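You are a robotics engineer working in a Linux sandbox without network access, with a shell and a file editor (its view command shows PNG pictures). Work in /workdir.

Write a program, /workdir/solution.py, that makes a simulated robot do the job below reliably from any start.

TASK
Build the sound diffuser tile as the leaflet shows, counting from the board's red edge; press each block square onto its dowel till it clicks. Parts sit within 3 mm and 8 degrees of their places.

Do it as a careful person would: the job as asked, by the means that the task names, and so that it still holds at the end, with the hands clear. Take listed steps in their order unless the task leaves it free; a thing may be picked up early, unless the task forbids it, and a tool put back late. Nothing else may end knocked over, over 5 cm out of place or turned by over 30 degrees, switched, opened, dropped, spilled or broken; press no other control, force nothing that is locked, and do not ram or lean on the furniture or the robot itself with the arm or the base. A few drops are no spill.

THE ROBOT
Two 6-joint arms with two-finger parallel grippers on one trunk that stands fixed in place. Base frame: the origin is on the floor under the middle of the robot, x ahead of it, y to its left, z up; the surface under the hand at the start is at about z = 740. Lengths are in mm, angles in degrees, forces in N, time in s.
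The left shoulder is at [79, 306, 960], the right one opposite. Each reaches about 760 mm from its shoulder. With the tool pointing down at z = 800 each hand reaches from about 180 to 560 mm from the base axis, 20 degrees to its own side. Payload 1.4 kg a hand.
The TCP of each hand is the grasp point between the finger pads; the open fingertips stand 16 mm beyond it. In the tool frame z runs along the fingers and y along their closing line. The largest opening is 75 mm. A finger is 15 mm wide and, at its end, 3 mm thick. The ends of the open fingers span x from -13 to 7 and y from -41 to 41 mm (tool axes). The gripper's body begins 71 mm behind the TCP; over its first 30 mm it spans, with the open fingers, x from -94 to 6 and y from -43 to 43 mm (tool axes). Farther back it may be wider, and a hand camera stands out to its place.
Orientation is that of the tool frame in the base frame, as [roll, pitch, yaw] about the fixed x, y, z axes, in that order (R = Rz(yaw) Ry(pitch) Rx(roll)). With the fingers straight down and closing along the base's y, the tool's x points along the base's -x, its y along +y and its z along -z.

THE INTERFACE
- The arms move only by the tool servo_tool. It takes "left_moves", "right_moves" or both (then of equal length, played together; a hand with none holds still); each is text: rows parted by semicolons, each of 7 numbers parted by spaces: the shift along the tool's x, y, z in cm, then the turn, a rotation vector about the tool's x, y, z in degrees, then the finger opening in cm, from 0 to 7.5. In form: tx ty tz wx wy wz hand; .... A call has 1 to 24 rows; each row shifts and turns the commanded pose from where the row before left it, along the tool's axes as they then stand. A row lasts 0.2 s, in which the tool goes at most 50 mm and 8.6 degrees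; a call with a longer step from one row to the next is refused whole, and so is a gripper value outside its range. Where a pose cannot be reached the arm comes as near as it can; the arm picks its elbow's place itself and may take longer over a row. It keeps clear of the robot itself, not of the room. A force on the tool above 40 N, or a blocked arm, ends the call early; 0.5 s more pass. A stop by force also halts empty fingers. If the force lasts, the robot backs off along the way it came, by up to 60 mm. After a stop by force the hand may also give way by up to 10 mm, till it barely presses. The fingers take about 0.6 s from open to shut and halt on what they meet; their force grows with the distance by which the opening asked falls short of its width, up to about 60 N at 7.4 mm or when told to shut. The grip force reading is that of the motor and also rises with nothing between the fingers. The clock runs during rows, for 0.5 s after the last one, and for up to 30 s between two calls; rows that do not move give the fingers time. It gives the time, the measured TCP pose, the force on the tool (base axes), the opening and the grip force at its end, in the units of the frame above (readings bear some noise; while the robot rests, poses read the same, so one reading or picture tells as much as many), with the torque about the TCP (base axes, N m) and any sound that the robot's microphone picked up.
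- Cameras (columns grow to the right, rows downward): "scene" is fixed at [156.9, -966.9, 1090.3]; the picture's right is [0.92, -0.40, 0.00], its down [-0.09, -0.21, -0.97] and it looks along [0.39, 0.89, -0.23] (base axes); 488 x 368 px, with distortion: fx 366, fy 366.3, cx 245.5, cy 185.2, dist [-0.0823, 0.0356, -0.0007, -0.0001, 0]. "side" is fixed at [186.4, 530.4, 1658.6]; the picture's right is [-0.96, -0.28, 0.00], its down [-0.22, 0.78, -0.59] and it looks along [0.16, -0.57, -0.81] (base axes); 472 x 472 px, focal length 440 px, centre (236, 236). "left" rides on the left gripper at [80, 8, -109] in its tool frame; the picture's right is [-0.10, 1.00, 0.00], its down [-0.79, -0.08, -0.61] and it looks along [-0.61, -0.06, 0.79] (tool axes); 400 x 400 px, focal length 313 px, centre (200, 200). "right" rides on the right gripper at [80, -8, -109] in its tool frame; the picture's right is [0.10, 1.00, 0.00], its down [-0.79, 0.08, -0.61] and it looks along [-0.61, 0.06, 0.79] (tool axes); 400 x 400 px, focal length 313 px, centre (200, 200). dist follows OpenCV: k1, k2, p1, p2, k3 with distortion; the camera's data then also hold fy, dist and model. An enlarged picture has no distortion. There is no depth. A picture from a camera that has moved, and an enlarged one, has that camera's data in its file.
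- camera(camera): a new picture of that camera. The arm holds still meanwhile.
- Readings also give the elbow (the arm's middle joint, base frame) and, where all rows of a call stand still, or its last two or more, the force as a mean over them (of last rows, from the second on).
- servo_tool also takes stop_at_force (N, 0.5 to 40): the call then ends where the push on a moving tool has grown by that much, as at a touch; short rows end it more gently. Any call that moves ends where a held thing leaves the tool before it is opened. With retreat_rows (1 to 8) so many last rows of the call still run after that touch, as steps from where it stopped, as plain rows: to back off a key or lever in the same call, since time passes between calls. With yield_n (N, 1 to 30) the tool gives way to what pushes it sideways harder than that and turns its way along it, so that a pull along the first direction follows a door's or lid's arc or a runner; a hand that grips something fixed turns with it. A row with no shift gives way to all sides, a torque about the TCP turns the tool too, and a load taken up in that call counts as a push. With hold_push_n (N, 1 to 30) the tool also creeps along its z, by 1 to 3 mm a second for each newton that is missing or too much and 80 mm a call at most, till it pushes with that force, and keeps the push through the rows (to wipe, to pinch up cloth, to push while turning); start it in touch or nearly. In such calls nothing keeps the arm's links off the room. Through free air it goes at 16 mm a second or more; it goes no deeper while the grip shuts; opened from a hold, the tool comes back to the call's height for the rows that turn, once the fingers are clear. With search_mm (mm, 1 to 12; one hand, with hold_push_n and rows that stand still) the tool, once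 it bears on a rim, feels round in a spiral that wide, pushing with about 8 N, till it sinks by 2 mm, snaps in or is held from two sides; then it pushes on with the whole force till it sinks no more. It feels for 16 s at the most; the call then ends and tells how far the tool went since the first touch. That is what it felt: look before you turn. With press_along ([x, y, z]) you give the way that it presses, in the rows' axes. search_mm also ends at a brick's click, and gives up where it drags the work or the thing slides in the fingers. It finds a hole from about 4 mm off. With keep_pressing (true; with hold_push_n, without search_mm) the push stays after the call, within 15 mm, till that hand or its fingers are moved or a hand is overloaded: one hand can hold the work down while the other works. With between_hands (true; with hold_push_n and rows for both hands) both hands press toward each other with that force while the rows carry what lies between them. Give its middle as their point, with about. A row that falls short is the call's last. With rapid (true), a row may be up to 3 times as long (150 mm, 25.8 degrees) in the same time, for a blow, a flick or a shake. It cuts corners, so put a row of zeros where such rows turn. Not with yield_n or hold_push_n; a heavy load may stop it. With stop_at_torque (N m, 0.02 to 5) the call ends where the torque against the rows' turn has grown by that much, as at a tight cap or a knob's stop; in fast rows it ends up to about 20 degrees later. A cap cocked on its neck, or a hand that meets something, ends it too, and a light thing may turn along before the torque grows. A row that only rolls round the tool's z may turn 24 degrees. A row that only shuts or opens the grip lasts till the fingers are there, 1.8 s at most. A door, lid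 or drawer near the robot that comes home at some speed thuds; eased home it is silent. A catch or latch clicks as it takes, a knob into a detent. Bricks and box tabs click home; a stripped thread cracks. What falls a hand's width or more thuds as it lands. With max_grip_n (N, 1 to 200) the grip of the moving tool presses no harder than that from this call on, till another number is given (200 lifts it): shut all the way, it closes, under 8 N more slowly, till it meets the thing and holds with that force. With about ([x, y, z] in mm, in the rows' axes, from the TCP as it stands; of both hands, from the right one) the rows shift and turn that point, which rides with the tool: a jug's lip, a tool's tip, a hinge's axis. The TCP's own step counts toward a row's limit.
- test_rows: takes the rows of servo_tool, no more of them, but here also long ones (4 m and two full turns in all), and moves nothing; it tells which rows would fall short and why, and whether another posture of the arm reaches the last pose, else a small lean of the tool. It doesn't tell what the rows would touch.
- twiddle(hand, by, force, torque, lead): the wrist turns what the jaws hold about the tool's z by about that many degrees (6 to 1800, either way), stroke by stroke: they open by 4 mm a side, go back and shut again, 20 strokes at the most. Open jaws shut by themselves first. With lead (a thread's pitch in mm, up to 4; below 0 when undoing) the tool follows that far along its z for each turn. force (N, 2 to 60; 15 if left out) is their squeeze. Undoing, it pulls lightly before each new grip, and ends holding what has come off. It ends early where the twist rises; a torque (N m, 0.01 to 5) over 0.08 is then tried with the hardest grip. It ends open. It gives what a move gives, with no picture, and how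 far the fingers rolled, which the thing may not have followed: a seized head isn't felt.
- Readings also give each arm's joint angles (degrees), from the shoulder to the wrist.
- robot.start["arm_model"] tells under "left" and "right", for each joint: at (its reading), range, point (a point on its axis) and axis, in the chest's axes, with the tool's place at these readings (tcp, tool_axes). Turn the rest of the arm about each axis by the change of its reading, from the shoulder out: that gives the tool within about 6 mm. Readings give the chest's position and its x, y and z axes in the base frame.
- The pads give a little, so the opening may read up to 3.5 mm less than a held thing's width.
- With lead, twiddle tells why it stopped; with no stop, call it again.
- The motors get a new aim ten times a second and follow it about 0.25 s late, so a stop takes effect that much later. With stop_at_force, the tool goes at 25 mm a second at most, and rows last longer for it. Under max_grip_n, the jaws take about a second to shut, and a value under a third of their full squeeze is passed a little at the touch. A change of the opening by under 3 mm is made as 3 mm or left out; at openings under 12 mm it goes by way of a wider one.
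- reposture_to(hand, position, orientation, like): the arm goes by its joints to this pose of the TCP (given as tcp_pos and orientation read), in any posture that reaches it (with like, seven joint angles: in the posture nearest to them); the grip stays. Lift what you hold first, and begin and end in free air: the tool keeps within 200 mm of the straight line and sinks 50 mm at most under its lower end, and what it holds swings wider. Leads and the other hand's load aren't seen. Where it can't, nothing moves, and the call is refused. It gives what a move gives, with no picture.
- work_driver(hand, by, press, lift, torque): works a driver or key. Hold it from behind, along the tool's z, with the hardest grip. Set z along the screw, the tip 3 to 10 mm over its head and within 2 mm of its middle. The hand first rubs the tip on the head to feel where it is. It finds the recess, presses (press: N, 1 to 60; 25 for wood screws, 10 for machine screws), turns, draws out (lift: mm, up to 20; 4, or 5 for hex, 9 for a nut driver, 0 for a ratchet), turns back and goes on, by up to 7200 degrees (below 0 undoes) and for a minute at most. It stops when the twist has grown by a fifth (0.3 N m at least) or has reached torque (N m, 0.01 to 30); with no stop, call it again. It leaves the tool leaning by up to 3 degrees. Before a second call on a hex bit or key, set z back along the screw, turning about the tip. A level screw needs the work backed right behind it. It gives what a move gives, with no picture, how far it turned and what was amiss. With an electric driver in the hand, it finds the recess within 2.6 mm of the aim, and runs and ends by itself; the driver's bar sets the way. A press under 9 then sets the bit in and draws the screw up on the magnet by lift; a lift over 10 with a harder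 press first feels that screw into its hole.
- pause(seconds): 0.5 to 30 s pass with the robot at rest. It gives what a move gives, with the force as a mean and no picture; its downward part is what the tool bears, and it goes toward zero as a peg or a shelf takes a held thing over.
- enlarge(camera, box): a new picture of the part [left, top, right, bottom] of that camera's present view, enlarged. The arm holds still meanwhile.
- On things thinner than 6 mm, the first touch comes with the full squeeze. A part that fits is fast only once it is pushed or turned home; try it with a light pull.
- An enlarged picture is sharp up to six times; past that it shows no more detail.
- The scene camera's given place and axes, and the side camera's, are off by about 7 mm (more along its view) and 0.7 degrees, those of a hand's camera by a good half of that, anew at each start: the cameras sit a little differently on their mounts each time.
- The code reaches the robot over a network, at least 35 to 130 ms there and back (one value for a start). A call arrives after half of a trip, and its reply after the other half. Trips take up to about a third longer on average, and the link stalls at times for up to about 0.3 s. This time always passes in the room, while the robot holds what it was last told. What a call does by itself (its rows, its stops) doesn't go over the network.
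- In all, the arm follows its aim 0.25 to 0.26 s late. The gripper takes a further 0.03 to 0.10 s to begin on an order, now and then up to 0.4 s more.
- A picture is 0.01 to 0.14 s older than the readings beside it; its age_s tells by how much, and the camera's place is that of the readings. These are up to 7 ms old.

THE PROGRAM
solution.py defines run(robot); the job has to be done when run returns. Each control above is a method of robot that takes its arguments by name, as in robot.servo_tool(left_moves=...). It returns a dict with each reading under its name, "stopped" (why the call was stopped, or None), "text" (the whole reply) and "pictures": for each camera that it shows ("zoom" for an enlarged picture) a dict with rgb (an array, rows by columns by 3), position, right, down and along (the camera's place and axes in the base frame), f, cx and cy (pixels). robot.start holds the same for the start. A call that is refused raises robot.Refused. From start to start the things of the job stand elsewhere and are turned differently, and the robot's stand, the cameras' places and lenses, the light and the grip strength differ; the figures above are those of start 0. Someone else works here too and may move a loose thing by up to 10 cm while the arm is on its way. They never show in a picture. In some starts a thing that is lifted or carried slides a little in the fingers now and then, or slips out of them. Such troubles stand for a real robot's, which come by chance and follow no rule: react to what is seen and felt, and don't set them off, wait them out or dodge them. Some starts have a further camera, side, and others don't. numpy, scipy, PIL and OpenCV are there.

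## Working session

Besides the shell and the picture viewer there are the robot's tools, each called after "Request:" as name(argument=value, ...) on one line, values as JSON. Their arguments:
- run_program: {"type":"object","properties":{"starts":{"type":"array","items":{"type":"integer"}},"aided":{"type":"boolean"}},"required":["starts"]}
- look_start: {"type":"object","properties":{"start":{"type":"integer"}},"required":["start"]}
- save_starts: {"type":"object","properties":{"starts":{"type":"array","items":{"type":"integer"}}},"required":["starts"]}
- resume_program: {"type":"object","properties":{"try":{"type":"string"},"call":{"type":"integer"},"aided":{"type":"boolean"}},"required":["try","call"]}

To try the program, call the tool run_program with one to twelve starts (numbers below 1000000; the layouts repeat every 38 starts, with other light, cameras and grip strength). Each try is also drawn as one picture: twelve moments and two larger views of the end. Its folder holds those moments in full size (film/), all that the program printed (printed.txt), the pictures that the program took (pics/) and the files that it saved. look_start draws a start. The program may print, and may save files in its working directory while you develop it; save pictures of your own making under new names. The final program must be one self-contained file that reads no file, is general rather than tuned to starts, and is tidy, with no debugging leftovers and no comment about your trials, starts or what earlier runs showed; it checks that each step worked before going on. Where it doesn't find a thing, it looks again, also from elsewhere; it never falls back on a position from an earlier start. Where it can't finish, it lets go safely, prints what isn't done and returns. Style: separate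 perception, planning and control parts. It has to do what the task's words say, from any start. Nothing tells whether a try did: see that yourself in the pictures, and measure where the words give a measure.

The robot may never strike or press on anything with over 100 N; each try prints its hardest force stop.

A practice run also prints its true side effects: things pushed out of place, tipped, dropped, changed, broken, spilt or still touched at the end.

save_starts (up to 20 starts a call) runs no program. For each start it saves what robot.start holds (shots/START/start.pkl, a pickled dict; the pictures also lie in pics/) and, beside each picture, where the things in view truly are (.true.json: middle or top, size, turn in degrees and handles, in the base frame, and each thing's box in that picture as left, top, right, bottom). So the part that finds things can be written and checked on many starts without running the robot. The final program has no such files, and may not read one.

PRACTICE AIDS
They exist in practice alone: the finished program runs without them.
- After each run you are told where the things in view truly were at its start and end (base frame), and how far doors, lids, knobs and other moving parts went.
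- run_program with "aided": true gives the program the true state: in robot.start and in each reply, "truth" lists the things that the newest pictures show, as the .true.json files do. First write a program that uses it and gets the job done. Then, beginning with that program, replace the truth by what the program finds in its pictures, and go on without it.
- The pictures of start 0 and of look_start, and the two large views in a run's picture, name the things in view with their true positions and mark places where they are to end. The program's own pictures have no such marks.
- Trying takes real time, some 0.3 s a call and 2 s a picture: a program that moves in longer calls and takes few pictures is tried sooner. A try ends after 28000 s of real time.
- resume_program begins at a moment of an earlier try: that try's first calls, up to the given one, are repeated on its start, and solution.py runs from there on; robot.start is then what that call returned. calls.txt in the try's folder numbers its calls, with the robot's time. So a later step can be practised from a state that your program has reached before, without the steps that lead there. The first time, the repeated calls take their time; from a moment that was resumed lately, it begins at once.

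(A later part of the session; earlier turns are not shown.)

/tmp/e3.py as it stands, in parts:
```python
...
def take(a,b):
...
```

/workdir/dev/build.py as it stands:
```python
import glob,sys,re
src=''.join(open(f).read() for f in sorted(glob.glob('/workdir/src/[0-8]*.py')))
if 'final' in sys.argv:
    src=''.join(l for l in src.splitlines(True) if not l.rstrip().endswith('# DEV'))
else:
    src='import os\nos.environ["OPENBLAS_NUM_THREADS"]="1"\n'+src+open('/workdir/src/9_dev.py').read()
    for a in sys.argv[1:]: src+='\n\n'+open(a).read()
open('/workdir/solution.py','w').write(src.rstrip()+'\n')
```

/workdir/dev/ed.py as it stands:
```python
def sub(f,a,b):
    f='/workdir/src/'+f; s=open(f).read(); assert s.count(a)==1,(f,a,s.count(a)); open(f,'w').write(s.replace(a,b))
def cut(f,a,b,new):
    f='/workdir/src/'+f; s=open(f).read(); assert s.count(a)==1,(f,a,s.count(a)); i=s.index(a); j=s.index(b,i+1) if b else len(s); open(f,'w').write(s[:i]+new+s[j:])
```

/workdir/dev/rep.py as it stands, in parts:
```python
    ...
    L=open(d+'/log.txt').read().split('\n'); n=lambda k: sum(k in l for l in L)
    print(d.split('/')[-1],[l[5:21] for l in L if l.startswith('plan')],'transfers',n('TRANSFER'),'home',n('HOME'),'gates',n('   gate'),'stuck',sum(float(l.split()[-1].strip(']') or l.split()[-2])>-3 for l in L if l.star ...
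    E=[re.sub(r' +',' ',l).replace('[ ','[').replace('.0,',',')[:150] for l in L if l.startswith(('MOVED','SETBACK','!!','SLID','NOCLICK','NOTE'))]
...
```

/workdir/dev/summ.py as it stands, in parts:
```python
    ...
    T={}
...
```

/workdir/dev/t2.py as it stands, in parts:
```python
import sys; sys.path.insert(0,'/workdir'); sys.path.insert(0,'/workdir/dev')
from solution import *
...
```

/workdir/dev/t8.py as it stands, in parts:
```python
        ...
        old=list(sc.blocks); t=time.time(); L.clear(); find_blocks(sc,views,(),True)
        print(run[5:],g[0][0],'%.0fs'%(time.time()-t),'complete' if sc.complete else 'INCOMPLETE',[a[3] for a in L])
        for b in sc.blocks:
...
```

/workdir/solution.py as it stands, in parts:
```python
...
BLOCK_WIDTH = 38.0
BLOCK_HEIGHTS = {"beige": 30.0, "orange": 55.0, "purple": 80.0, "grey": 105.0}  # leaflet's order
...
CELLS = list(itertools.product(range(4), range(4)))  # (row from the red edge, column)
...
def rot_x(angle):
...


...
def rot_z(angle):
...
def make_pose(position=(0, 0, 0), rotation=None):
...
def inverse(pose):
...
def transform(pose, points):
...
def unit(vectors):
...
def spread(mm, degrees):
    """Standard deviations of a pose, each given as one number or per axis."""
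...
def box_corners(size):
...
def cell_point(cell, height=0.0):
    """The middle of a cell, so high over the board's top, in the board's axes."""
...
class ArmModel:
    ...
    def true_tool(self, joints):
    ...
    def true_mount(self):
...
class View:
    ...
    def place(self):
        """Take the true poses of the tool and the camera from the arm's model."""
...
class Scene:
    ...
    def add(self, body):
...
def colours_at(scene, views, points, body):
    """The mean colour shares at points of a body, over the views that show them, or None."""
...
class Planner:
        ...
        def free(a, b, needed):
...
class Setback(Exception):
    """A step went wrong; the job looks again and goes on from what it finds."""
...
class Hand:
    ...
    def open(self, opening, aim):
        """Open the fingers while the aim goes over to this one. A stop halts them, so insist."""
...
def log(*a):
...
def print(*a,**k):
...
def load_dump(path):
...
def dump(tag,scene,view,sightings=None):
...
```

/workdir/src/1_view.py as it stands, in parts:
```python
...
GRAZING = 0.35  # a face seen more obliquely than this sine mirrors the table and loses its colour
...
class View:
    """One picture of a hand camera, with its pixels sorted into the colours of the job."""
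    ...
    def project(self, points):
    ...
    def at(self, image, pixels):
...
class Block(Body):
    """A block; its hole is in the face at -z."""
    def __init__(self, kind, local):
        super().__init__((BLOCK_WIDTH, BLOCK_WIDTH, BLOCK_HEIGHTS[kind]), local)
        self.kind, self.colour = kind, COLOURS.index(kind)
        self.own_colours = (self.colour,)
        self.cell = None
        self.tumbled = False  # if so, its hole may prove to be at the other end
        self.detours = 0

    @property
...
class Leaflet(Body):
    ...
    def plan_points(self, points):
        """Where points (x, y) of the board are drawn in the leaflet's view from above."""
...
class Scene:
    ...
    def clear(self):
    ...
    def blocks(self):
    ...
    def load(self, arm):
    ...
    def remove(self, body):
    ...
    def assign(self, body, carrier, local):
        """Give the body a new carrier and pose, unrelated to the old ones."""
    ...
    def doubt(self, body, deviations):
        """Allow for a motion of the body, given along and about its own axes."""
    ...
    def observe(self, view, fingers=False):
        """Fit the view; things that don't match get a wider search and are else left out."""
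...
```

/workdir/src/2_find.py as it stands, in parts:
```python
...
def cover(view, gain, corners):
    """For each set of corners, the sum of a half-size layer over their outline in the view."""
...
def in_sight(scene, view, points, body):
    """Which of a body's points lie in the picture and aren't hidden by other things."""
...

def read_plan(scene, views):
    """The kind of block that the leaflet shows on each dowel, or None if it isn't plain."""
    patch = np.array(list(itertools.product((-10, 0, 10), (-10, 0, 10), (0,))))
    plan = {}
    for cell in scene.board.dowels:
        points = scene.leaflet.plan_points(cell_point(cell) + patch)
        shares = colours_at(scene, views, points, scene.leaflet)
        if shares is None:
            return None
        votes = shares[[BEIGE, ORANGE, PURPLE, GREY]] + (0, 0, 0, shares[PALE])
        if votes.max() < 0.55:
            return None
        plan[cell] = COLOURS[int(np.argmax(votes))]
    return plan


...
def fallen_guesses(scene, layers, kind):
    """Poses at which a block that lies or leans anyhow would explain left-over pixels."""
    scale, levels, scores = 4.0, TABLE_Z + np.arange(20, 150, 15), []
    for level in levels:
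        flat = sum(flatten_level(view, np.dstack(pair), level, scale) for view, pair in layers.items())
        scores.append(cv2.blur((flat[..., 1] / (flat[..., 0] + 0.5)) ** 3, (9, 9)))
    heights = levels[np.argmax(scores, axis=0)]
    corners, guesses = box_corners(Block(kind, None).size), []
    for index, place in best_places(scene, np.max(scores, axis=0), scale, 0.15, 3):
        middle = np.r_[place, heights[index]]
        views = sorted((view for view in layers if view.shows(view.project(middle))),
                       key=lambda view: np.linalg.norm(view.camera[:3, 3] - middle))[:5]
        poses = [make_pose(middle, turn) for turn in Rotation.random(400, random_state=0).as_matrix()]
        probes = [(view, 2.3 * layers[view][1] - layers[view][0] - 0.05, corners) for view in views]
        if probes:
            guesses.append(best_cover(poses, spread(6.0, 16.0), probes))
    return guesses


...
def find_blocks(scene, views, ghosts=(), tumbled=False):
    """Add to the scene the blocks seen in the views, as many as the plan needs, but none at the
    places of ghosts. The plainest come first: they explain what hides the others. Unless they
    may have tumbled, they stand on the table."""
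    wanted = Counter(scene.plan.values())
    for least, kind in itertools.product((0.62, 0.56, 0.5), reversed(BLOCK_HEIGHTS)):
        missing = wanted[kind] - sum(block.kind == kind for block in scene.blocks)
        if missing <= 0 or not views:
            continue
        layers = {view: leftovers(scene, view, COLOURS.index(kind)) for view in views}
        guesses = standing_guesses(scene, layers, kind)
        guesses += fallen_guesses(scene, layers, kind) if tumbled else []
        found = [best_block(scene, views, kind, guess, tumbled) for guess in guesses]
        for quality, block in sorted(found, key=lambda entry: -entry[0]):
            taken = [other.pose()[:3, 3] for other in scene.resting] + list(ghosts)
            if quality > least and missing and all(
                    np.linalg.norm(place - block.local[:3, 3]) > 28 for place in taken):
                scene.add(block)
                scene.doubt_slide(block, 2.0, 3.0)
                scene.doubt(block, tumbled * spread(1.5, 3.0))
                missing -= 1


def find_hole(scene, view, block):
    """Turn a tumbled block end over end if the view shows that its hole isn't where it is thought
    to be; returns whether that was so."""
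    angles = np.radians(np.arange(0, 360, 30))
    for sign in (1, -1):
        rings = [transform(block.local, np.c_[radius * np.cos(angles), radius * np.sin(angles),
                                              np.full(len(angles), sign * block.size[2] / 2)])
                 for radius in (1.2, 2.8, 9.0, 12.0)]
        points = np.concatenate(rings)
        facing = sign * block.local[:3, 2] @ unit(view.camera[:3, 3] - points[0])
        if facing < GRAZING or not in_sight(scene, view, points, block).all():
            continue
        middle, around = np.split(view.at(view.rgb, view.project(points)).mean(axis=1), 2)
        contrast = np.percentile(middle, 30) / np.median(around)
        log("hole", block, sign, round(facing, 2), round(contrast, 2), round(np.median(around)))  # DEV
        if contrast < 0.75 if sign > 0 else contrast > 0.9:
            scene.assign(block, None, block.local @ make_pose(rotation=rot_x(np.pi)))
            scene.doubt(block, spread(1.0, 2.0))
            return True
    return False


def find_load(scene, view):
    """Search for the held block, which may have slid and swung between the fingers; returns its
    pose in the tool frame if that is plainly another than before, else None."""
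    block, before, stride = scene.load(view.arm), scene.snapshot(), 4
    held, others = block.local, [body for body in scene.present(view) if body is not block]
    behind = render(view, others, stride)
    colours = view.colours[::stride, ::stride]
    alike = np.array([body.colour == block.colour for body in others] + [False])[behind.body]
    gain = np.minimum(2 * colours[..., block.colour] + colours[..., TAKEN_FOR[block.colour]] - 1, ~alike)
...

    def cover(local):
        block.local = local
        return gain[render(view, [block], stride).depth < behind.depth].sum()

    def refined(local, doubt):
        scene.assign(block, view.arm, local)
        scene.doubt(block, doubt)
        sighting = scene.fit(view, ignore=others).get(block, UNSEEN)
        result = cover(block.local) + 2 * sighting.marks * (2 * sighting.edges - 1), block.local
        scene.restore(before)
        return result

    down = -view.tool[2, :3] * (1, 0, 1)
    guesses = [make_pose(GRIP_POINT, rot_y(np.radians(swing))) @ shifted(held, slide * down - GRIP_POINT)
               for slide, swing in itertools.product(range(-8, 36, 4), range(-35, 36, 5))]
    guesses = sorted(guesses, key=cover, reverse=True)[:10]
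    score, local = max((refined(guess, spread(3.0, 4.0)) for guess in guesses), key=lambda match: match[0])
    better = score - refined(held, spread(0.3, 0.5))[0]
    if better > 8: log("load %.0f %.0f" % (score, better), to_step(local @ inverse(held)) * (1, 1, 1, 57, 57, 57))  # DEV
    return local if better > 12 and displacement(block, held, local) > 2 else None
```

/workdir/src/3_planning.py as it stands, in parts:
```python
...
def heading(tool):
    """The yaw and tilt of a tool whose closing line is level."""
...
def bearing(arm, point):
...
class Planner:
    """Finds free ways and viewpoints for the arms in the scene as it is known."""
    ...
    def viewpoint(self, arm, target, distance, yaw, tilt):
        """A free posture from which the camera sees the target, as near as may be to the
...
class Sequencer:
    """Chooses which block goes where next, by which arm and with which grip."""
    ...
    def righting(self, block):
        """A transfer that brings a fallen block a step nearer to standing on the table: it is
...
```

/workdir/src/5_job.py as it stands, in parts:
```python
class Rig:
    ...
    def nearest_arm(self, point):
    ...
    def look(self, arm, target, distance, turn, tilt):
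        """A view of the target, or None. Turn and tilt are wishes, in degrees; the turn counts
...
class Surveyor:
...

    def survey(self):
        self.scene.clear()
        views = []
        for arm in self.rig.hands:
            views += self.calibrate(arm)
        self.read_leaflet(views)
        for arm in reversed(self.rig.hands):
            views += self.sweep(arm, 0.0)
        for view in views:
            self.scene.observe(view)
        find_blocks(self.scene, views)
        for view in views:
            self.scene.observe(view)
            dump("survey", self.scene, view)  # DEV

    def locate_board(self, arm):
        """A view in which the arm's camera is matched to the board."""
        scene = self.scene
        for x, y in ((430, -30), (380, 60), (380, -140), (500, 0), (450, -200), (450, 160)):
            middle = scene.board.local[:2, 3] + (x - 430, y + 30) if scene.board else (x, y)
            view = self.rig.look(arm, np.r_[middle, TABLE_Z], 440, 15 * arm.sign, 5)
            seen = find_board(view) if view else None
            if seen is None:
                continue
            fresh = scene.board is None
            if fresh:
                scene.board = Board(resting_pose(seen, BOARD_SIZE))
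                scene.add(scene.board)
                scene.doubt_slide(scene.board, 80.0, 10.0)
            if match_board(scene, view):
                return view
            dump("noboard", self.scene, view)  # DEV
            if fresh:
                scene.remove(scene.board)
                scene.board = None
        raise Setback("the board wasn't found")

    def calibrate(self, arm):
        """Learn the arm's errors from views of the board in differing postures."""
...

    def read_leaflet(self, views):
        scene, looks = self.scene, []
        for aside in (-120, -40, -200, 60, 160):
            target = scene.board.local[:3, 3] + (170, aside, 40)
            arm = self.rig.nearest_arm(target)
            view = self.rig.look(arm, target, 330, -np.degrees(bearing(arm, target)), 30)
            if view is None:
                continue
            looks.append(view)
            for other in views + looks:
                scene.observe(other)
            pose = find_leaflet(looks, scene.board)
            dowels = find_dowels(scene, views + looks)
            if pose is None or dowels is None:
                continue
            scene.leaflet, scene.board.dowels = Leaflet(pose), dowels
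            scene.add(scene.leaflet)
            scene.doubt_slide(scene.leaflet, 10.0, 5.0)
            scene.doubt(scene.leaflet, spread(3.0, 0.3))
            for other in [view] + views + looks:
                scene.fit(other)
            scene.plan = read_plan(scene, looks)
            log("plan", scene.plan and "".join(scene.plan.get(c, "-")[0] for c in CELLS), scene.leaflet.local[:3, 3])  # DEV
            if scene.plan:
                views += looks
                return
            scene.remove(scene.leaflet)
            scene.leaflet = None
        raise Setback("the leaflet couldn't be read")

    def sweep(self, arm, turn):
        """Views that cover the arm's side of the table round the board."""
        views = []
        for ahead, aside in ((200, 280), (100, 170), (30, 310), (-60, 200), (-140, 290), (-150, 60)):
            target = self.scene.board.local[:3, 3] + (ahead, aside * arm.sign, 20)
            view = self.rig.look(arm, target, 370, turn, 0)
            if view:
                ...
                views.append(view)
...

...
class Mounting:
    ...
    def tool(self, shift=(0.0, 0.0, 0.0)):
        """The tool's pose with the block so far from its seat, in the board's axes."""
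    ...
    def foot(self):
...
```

```bash
cd /workdir; cat > /tmp/e4.py <<'EOF'
import sys; sys.path.insert(0,'/workdir/dev')
from ed import *
sub('2_find.py','if better > 12 and','if better > 28 and')
sub('2_find.py','    def cover(local):','    def covered(local):')
sub('2_find.py','result = cover(block.local)','result = covered(block.local)')
sub('2_find.py','key=cover, reverse','key=covered, reverse')
cut('2_find.py','def find_hole(','def find_load(','''def hole_evidence(scene, view, block):
    """How strongly the view speaks for the block's hole being at its -z end, or (below 0) against."""
    angles = np.radians(np.arange(0, 360, 30))
    eye = transform(inverse(block.local), view.camera[:3, 3])
    end = np.array([0, 0, np.sign(eye[2]) * block.size[2] / 2])
    circle = np.c_[np.cos(angles), np.sin(angles), 0 * angles]
    points = transform(block.local, np.concatenate([end + radius * circle for radius in (1.2, 2.8, 9, 12)]))
    facing = abs(unit(eye - end)[2])
    if facing < GRAZING or not in_sight(scene, view, points, block).all():
        return 0.0
    middle, around = np.split(view.at(view.rgb, view.project(points)).mean(axis=1), 2)
    middle, darkest, usual = np.percentile(middle, 30), *np.percentile(around, (10, 50))
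    log("hole", block, end[2], round(facing, 2), round(middle / darkest, 2), round(middle / usual, 2), round(usual))  # DEV
    plain = 1 if middle > 0.9 * usual else -1 if middle < 0.85 * darkest else 0
    return plain * np.sign(end[2]) * facing * (200 / np.linalg.norm(eye)) ** 2


def find_hole(scene, views, block):
    """Turn a tumbled block end over end if its hole isn't where it was thought to be; returns
    whether that was so."""
    block.hole_evidence += sum(hole_evidence(scene, view, block) for view in views)
    if block.hole_evidence >= 0:
        return False
    scene.assign(block, None, block.local @ make_pose(rotation=rot_x(np.pi)))
    scene.doubt(block, spread(1.5, 3.0))
    block.hole_evidence *= -1
    return True


''')
sub('2_find.py','''                scene.doubt(block, tumbled * spread(1.5, 3.0))
                missing -= 1
''','''                missing -= 1
                if tumbled:
                    scene.doubt(block, spread(1.5, 3.0))
                    find_hole(scene, views, block)
''')
sub('1_view.py','''        self.detours = 0
''','''        self.hole_evidence = 0.05 * local[2, 2]
        self.detours = 0
''')
sub('2_find.py','box_corners(Block(kind, None).size)','box_corners((BLOCK_WIDTH, BLOCK_WIDTH, BLOCK_HEIGHTS[kind]))')
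sub('3_planning.py','Block(kind, None)','Block(kind, make_pose())')
sub('5_job.py','find_hole(scene, view, block)','find_hole(scene, [view], block)')
cut('2_find.py','def read_plan(','    patch =','''def read_plan(scene, views, least):
    """The kind of block that the leaflet shows on each dowel, or None if for some dowel no colour
    has that least share."""
''')
sub('2_find.py','''        if votes.max() < 0.55:
            return None
''','''        if votes.max() < 0.9: log("plan cell", cell, votes * 10)  # DEV
        if votes.max() < least:
            return None
''')
cut('5_job.py','    def survey(self):','    def locate_board','''    def survey(self):
        scene, views = self.scene, []
        scene.clear()
        for arm in self.rig.hands:
            views += self.calibrate(arm)
        views += self.locate_leaflet(views)
        for arm in reversed(self.rig.hands):
            views += self.sweep(arm, 0.0)
        for view in views:
            scene.observe(view)
        find_blocks(scene, views)
        first_reading, scene.plan = scene.plan, self.read_leaflet()
        log("plan", "".join(scene.plan.get(c, "-")[0] for c in CELLS), scene.leaflet.local[:3, 3], scene.plan == first_reading)  # DEV
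        if scene.plan != first_reading:
            for block in scene.blocks:
                scene.remove(block)
            find_blocks(scene, views)
        for view in views:
            scene.observe(view)
            dump("survey", self.scene, view)  # DEV

''')
sub('5_job.py','''    def read_leaflet(self, views):
''','''    def locate_leaflet(self, views):
        """Find the dowels and the leaflet, with a first reading of the plan; returns the new views."""
''')
cut('5_job.py','            scene.plan = read_plan(scene, looks)','    def sweep(','''            scene.plan = read_plan(scene, looks, 0.5)
            if scene.plan:
                return looks
            scene.remove(scene.leaflet)
            scene.leaflet = None
        raise Setback("the leaflet wasn't found")

    def read_leaflet(self):
        """The plan as read from close by, past the blocks that stand in front of it."""
        middle, views = self.scene.leaflet.plan_points([(0, 0)])[0], []
        arm = self.rig.nearest_arm(middle)
        for tilt, yaw in itertools.product((12, 0, 30), (0, 35, -35)):
            view = self.rig.look(arm, middle, 290, yaw - np.degrees(bearing(arm, middle)), tilt)
            if view:
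                self.scene.observe(view)
                dump("leaflet", self.scene, view)  # DEV
                views.append(view)
                plan = read_plan(self.scene, views, 0.55 + 0.3 / len(views))
                if plan:
                    return plan
        raise Setback("the leaflet couldn't be read")

''')
sub('../dev/rep.py',"l.startswith('plan')","l.startswith('plan') and 'cell' not in l")
sub('../dev/t8.py',"[a[3] for a in L]","[a[3] if a[0]=='guess' else ' '.join(map(str,a[2:])) for a in L]")
EOF
python3 /tmp/e4.py && python3 dev/build.py; python3 dev/t8.py runs/029_start16 runs/029_start22 runs/021_start{41,51,61}; cat > dev/t9.py <<'EOF'
# what the sequencer does with the leaning block; and leaflet viewpoints
import sys,glob,re; sys.path.insert(0,'/workdir')
import solution as S
from solution import *
S.log=lambda *a:0
for k0 in (83,92,113):
    g=['runs/029_start16/dump/%03d_hint.pkl'%k for k in range(k0,k0+4)]
    sc,_=load_dump(g[-1]); views=[]
    for f in g:
        d=pickle.load(open(f,'rb')); v=View(sc.arms[d['side']],d['picture'],d['opening']); v.tool,v.camera=d['poses']; views.append(v)
    find_blocks(sc,views,(),True); q=Sequencer(sc,Planner(sc)); b=sc.blocks[-1]; t=time.time()
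    for i in range(5):
        if b.upright: break
        T=q.righting(b)
        print(k0,b.local[:3,3],b.local[2,:3],T and (T.block,T.take.arm.side,np.degrees(heading(T.take.tool)),T.take.tool[:3,3],np.degrees(heading(T.put.tool)),T.target[:3,3]),'%.0f'%(time.time()-t))
        if not T: break
        T.block.local=T.target
for run in sorted(glob.glob('runs/02[89]*')):
    fs=glob.glob(run+'/dump/*survey*')
    if not fs: continue
    sc,_=load_dump(fs[0]); P=Planner(sc); m=sc.leaflet.plan_points([(0,0)])[0]; arm=min(sc.arms.values(),key=lambda a:np.hypot(*(m-a.foot[:3,3])[:2])); out=[]
    for tilt,yaw in ((12,0),(12,35),(12,-35),(0,0)):
        j=P.viewpoint(arm,m,290,np.radians(yaw),np.radians(tilt)); out.append(None if j is None else (arm.true_tool(j)@arm.true_mount())[:3,3].round()-m.round())
    print(run[5:],arm.side,*out)
EOF
python3 dev/t9.py
```

```text
029_start16 42 9s complete [0.39, 0.09, 0.03, 0.1, 0.06, 0.88, 0.86, 0.13]
     beige block [ 315.9 -169.   759.1] tilt 90 ([314.0, -164.0, 759.0], 90)
029_start16 83 11s complete [0.43, 0.07, 0.16, 0.88, 0.87, 0.88, '-27.5 0.89 0.27 0.26 91', '-27.5 0.63 0.33 0.32 115', '-27.5 0.92 0.22 0.21 103', '-27.5 0.9 0.3 0.29 102']
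     orange block [482.  -96.1 770.9] tilt 124 ([480.0, -92.0, 772.0], 124)
029_start16 92 13s complete [0.27, 0.06, 0.08, 0.81, 0.14, 0.24, '27.5 0.63 1.21 0.41 63']
     orange block [481.7 -96.3 770.4] tilt 55 ([480.0, -92.0, 772.0], 124)
029_start22 44 8s complete [0.81, 0.0, 0.24, 0.1, 0.08, 0.24, 0.0, 0.07, 0.81, 0.3, 0.1, '15.0 0.9 1.03 1.0 138', '15.0 0.75 1.02 1.0 161', '15.0 0.86 1.02 1.0 129']
     beige block [ 538.2 -280.   754.7] tilt 1 ([530.0, -271.0, 755.0], 0)
021_start41 27 24s complete [0.72, 0.81, 0.34, 0.45, 0.32, 0.37, 0.16, 0.84, 0.36, 0.6, '15.0 0.9 1.05 0.98 154', '15.0 0.81 1.06 1.01 185', '15.0 0.85 1.12 0.99 122', '15.0 0.96 1.04 1.0 180', '15.0 0.67 1.03 0.98 181', '15.0 0.79 1.05 0.98 180']
     beige block [ 221.  -108.4  755.3] tilt 1 ([239.0, -130.0, 755.0], 0)
     beige block [226.7  11.  754.5] tilt 1 ([243.0, -10.0, 755.0], 0)
021_start41 35 36s complete [0.58, 0.53, 0.41, 0.34, 0.39, 0.17, 0.42, 0.38, 0.43, 0.58, 0.53, 0.41, 0.34, 0.39, 0.17, 0.42, 0.38, 0.43, '15.0 0.59 1.03 1.0 180', '15.0 0.59 1.02 0.99 189']
     beige block [509.9 221.5 755.2] tilt 1 ([524.0, 205.0, 755.0], 0)
021_start41 41 5s INCOMPLETE [0.31, 0.03, 0.1, 0.09, 0.31, 0.03, 0.1, 0.09, 0.31, 0.03, 0.1, 0.09]
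021_start51 41 3s complete [0.85, 0.86, 0.84, 0.85, '-15.0 0.92 1.03 1.0 155', '-15.0 0.91 1.0 0.98 154', '-15.0 0.85 1.04 1.01 155', '-15.0 0.9 1.04 1.01 151']
     beige block [418.8 230.1 754.4] tilt 1 ([419.0, 225.0, 755.0], 0)
021_start51 51 16s INCOMPLETE [0.08, 0.0, 0.16, 0.0, 0.0, 0.08, 0.0, 0.16, 0.0, 0.0, 0.08, 0.0, 0.16, 0.0, 0.0]
021_start51 66 8s INCOMPLETE [0.08, 0.01, 0.09, 0.02, 0.03, 0.08, 0.01, 0.09, 0.02, 0.03, 0.08, 0.01, 0.09, 0.02, 0.03]
021_start61 45 4s complete [0.84, 0.32, 0.81, 0.82, 0.8, '15.0 0.8 1.07 0.99 125', '15.0 0.77 1.03 0.99 166', '15.0 0.82 1.06 0.97 88', '15.0 0.78 1.08 1.01 122']
     beige block [ 514.1 -150.4  755.1] tilt 2 ([513.0, -151.0, 755.0], 0)
021_start61 116 84s INCOMPLETE [0.48, 0.23, 0.18, 0.02, 0.21, 0.48, 0.29, 0.11, 0.47, 0.44, 0.34, 0.48, 0.23, 0.18, 0.02, 0.21, 0.48, 0.29, 0.11, 0.47, 0.44, 0.34, 0.48, 0.23, 0.18, 0.02, 0.21, 0.48, 0.29, 0.11, 0.47, 0.44, 0.34]
021_start61 129 32s complete [0.51, 0.52, 0.54, 0.51, 0.33, 0.24, 0.02, 0.47, 0.6, 0.65, 0.63, '-52.5 0.35 0.35 0.32 46']
     grey block [377.7 225.7 759.8] tilt 93 ([380.0, 226.0, 759.0], 90)
83 [482.  -96.1 770.9] [ 0.8 -0.  -0.6] (orange block, 'right', array([-0.6, 22. ]), array([490.8, -96. , 790.5]), array([99.8, 56.5]), array([ 229., -191.,  759.])) 1
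83 [ 229. -191.  759.] [ 1. -0. -0.] (orange block, 'left', array([-79.7,  50. ]), array([ 225.2, -170.3,  769.7]), array([-180.,  -40.]), array([ 349. , -191. ,  767.5])) 2
92 [481.7 -96.3 770.4] [ 0.  -0.8  0.6] (orange block, 'right', array([-0.3, 15. ]), array([466.6, -96.4, 790.5]), array([79.7, 49.7]), array([ 239., -231.,  759.])) 1
92 [ 239. -231.  759.] [-0. -1. -0.] (orange block, 'right', array([80.3, 50. ]), array([ 235.5, -251.7,  769.7]), array([  0., -40.]), array([ 229. , -241. ,  767.5])) 2
113 [482.3 -96.5 770.5] [-0.8 -0.   0.6] (orange block, 'right', array([-0.4, 15. ]), array([467.2, -96.6, 790.6]), array([79.7, 49.4]), array([ 239., -231.,  759.])) 1
113 [ 239. -231.  759.] [-1. -0.  0.] (orange block, 'right', array([80.3, 50. ]), array([ 235.5, -251.7,  769.7]), array([ -0., -40.]), array([ 229. , -241. ,  767.5])) 2
028_start76 right [-213.   -2.  186.] [-173. -124.  186.] [-197.  136.  151.] [-203.   -2.  197.]
028_start77 right [-157.   -2.  239.] [-128.  -92.  239.] [-129.   89.  239.] [-140.   -2.  250.]
028_start79 right [-160.    2.  245.] [-133.  -90.  245.] [-130.   94.  245.] [-143.    2.  256.]
028_start84 right [-195.    3.  217.] [-162. -109.  217.] [-181.  131.  187.] [-213.    3.  199.]
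028_start86 right [-191.    2.  215.] [-158. -108.  215.] [-200.  142.  149.] [-209.    2.  197.]
028_start89 right [-186.    4.  218.] [-155. -104.  218.] [-174.  127.  190.] [-171.    4.  231.]
028_start91 right [-193.    2.  223.] [-172. -119.  242.] [-181.  129.  194.] [-212.    2.  206.]
028_start99 right [-245.   -4.  153.] [-198. -143.  153.] [-260.   66.  108.] [-239.   -4.  161.]
029_start16 right [-159.    1.  240.] [-130.  -90.  240.] [-130.   91.  240.] [-142.    1.  251.]
029_start18 right [-192.    2.  215.] [-159. -109.  215.] [-179.  128.  186.] [-211.    2.  198.]
029_start20 right [-215.    5.  185.] [-194. -131.  201.] [-195.  142.  149.] [-205.    5.  196.]
029_start21 right [-187.   -1.  215.] [-176. -124.  187.] [-199.  138.  151.] [-205.   -1.  198.]
029_start22 right [-219.    6.  188.] [-205. -137.  151.] [-198.  146.  151.] [-227.    6.  217.]
029_start24 right [-187.    1.  220.] [-154. -106.  220.] [-152.  108.  220.] [-171.    1.  232.]
029_start26 right [-216.    3.  186.] [-178. -121.  186.] [-196.  141.  150.] [-206.    3.  197.]
029_start27 right [-185.    3.  212.] [-154. -104.  212.] [-173.  124.  184.] [-170.    3.  224.]
029_start28 right [-190.    0.  215.] [-156. -110.  215.] [-200.  141.  149.] [-208.    0.  197.]
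029_start29 right [-193.    1.  216.] [-159. -110.  216.] [-181.  128.  187.] [-178.    1.  229.]
029_start30 right [-214.    3.  191.] [-177. -120.  191.] [-232.   66.  155.] [-235.    3.  164.]
```

```bash
cd /workdir; cat dev/t2.py | head -40
```

```text
import sys; sys.path.insert(0,'/workdir'); sys.path.insert(0,'/workdir/dev')
from solution import *
from summ import things
def scene_of(s):
    st=pickle.load(open(f'shots/{s}/start.pkl','rb')); sc=Scene(st)
    for t in things(s):
        c=np.array(t['centre']); R=rot_z(np.radians(t['yaw']))
        if 'board' in t['name']: c[2]=750; sc.board=Board(make_pose(c,R)); sc.add(sc.board)
        else:
            k=t['name'].split()[0]; c[2]=740+BLOCK_HEIGHTS[k]/2; sc.add(Block(k,make_pose(c,R)))
    ax=rot_z(-np.pi/2)@rot_x(np.pi/2-LEAFLET_LEAN)
    sc.leaflet=Leaflet(make_pose(np.r_[sc.board.local[:2,3]+(135,0),740]+ax[:,1]*148,ax)); sc.add(sc.leaflet)
    # keep the leaflet off the far blocks
    for b in sc.blocks:
        d=b.local[:2,3]-sc.board.local[:2,3]
        if d[0]>120 and abs(b.local[1,3]-sc.leaflet.local[1,3])<262: sc.leaflet.local[1,3]=b.local[1,3]-np.sign(d[1])*262
    N=dict(P='purple',B='beige',G='grey',O='orange')
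    sc.plan={c:N[k] for c,k in zip(CELLS,'PBGOBGOPO-PBGOBG') if k!='-'}
    return sc
if __name__=='__main__':
  for s in map(int,sys.argv[1:]):
    sc=scene_of(s); pl=Planner(sc); sq=Sequencer(sc,pl); out=[]; t0=time.time(); tm=0
    for n in range(40):
        todo=[c for c in sc.plan if not any(b.cell==c for b in sc.blocks)]
        if not todo: break
        kind=min((sc.plan[c] for c in todo),key=BLOCK_HEIGHTS.get)
        t1=time.time(); t=sq.next_transfer(kind,[c for c in todo if sc.plan[c]==kind]); tm=max(tm,time.time()-t1)
        if t is None: out.append('FAIL '+kind+str([b.local[:2,3] for b in sc.loose if b.kind==kind])); break
        out.append(('' if t.cell else '*')+t.block.kind[0]+t.take.arm.side[0].upper()+'%.0f'%np.degrees(heading(t.take.tool)[1]))
        if t.cell: sc.assign(t.block,sc.board,inverse(sc.board.local)@t.target); t.block.cell=t.cell
        else: t.block.local=t.target; t.block.detours+=1
    print(s,' '.join(out),'t%.0f/%.1f'%(time.time()-t0,tm),flush=True)
```

```bash
cd /workdir; python3 - <<'EOF'
import sys; sys.path.insert(0,'/workdir/dev')
from ed import *
sub('5_job.py','itertools.product((12, 0, 30), (0, 35, -35))','itertools.product((5, 30), (0, 35, -35, 70, -70))')
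EOF
python3 dev/build.py; cat > /tmp/t.py <<'EOF'
import sys,glob,copy; sys.path.insert(0,'/workdir')
from solution import *
patch = np.array(list(itertools.product((-10, 0, 10), (-10, 0, 10), (0,))))
for run in sorted(glob.glob('runs/02[89]*')):
    fs=glob.glob(run+'/dump/*survey*')
    if not fs: continue
    for f in sorted(fs):
        sc,v=load_dump(f)
        if v.arm.side=='right' and v.free[:60].all(): break
    P=Planner(sc); m=sc.leaflet.plan_points([(0,0)])[0]; arm=v.arm; out=[]
    for dy in (None,-30,0,30):
        if dy is not None: b=Block('grey',make_pose((m[0]-32-30,m[1]+dy,792.5),rot_z(.5))); sc.add(b)
        views=[]; n=None
        for i,(tilt,yaw) in enumerate(itertools.product((5, 30), (0, 35, -35, 70, -70))):
            j=P.viewpoint(arm,m,290,np.radians(yaw),np.radians(tilt))
            if j is None: continue
            w=copy.copy(v); w.joints=j; w.place(); views.append(w)
            if all(colours_at(sc,views,sc.leaflet.plan_points(cell_point(c)+patch),sc.leaflet) is not None for c in sc.plan): n=i+1; break
        out.append(n)
        if dy is not None: sc.remove(b)
    print(run[5:],out)
EOF
python3 /tmp/t.py
```

```text
028_start76 [1, 3, 3, 2]
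028_start77 [1, 3, 3, 2]
028_start79 [1, 3, 3, 2]
028_start84 [1, 3, 3, 2]
028_start86 [1, 3, 3, 2]
028_start89 [1, 3, 3, 2]
028_start91 [1, 3, 3, 2]
028_start99 [1, 3, 4, 2]
029_start16 [1, 3, 3, 2]
029_start18 [1, 3, 3, 2]
029_start20 [1, 3, 3, 2]
029_start21 [1, 3, 3, 2]
029_start22 [1, 3, 3, 2]
029_start24 [1, 3, 3, 2]
029_start26 [1, 3, 3, 2]
029_start27 [1, 3, 3, 2]
029_start28 [1, 3, 3, 2]
029_start29 [1, 3, 3, 2]
029_start30 [1, 4, 4, 2]
```

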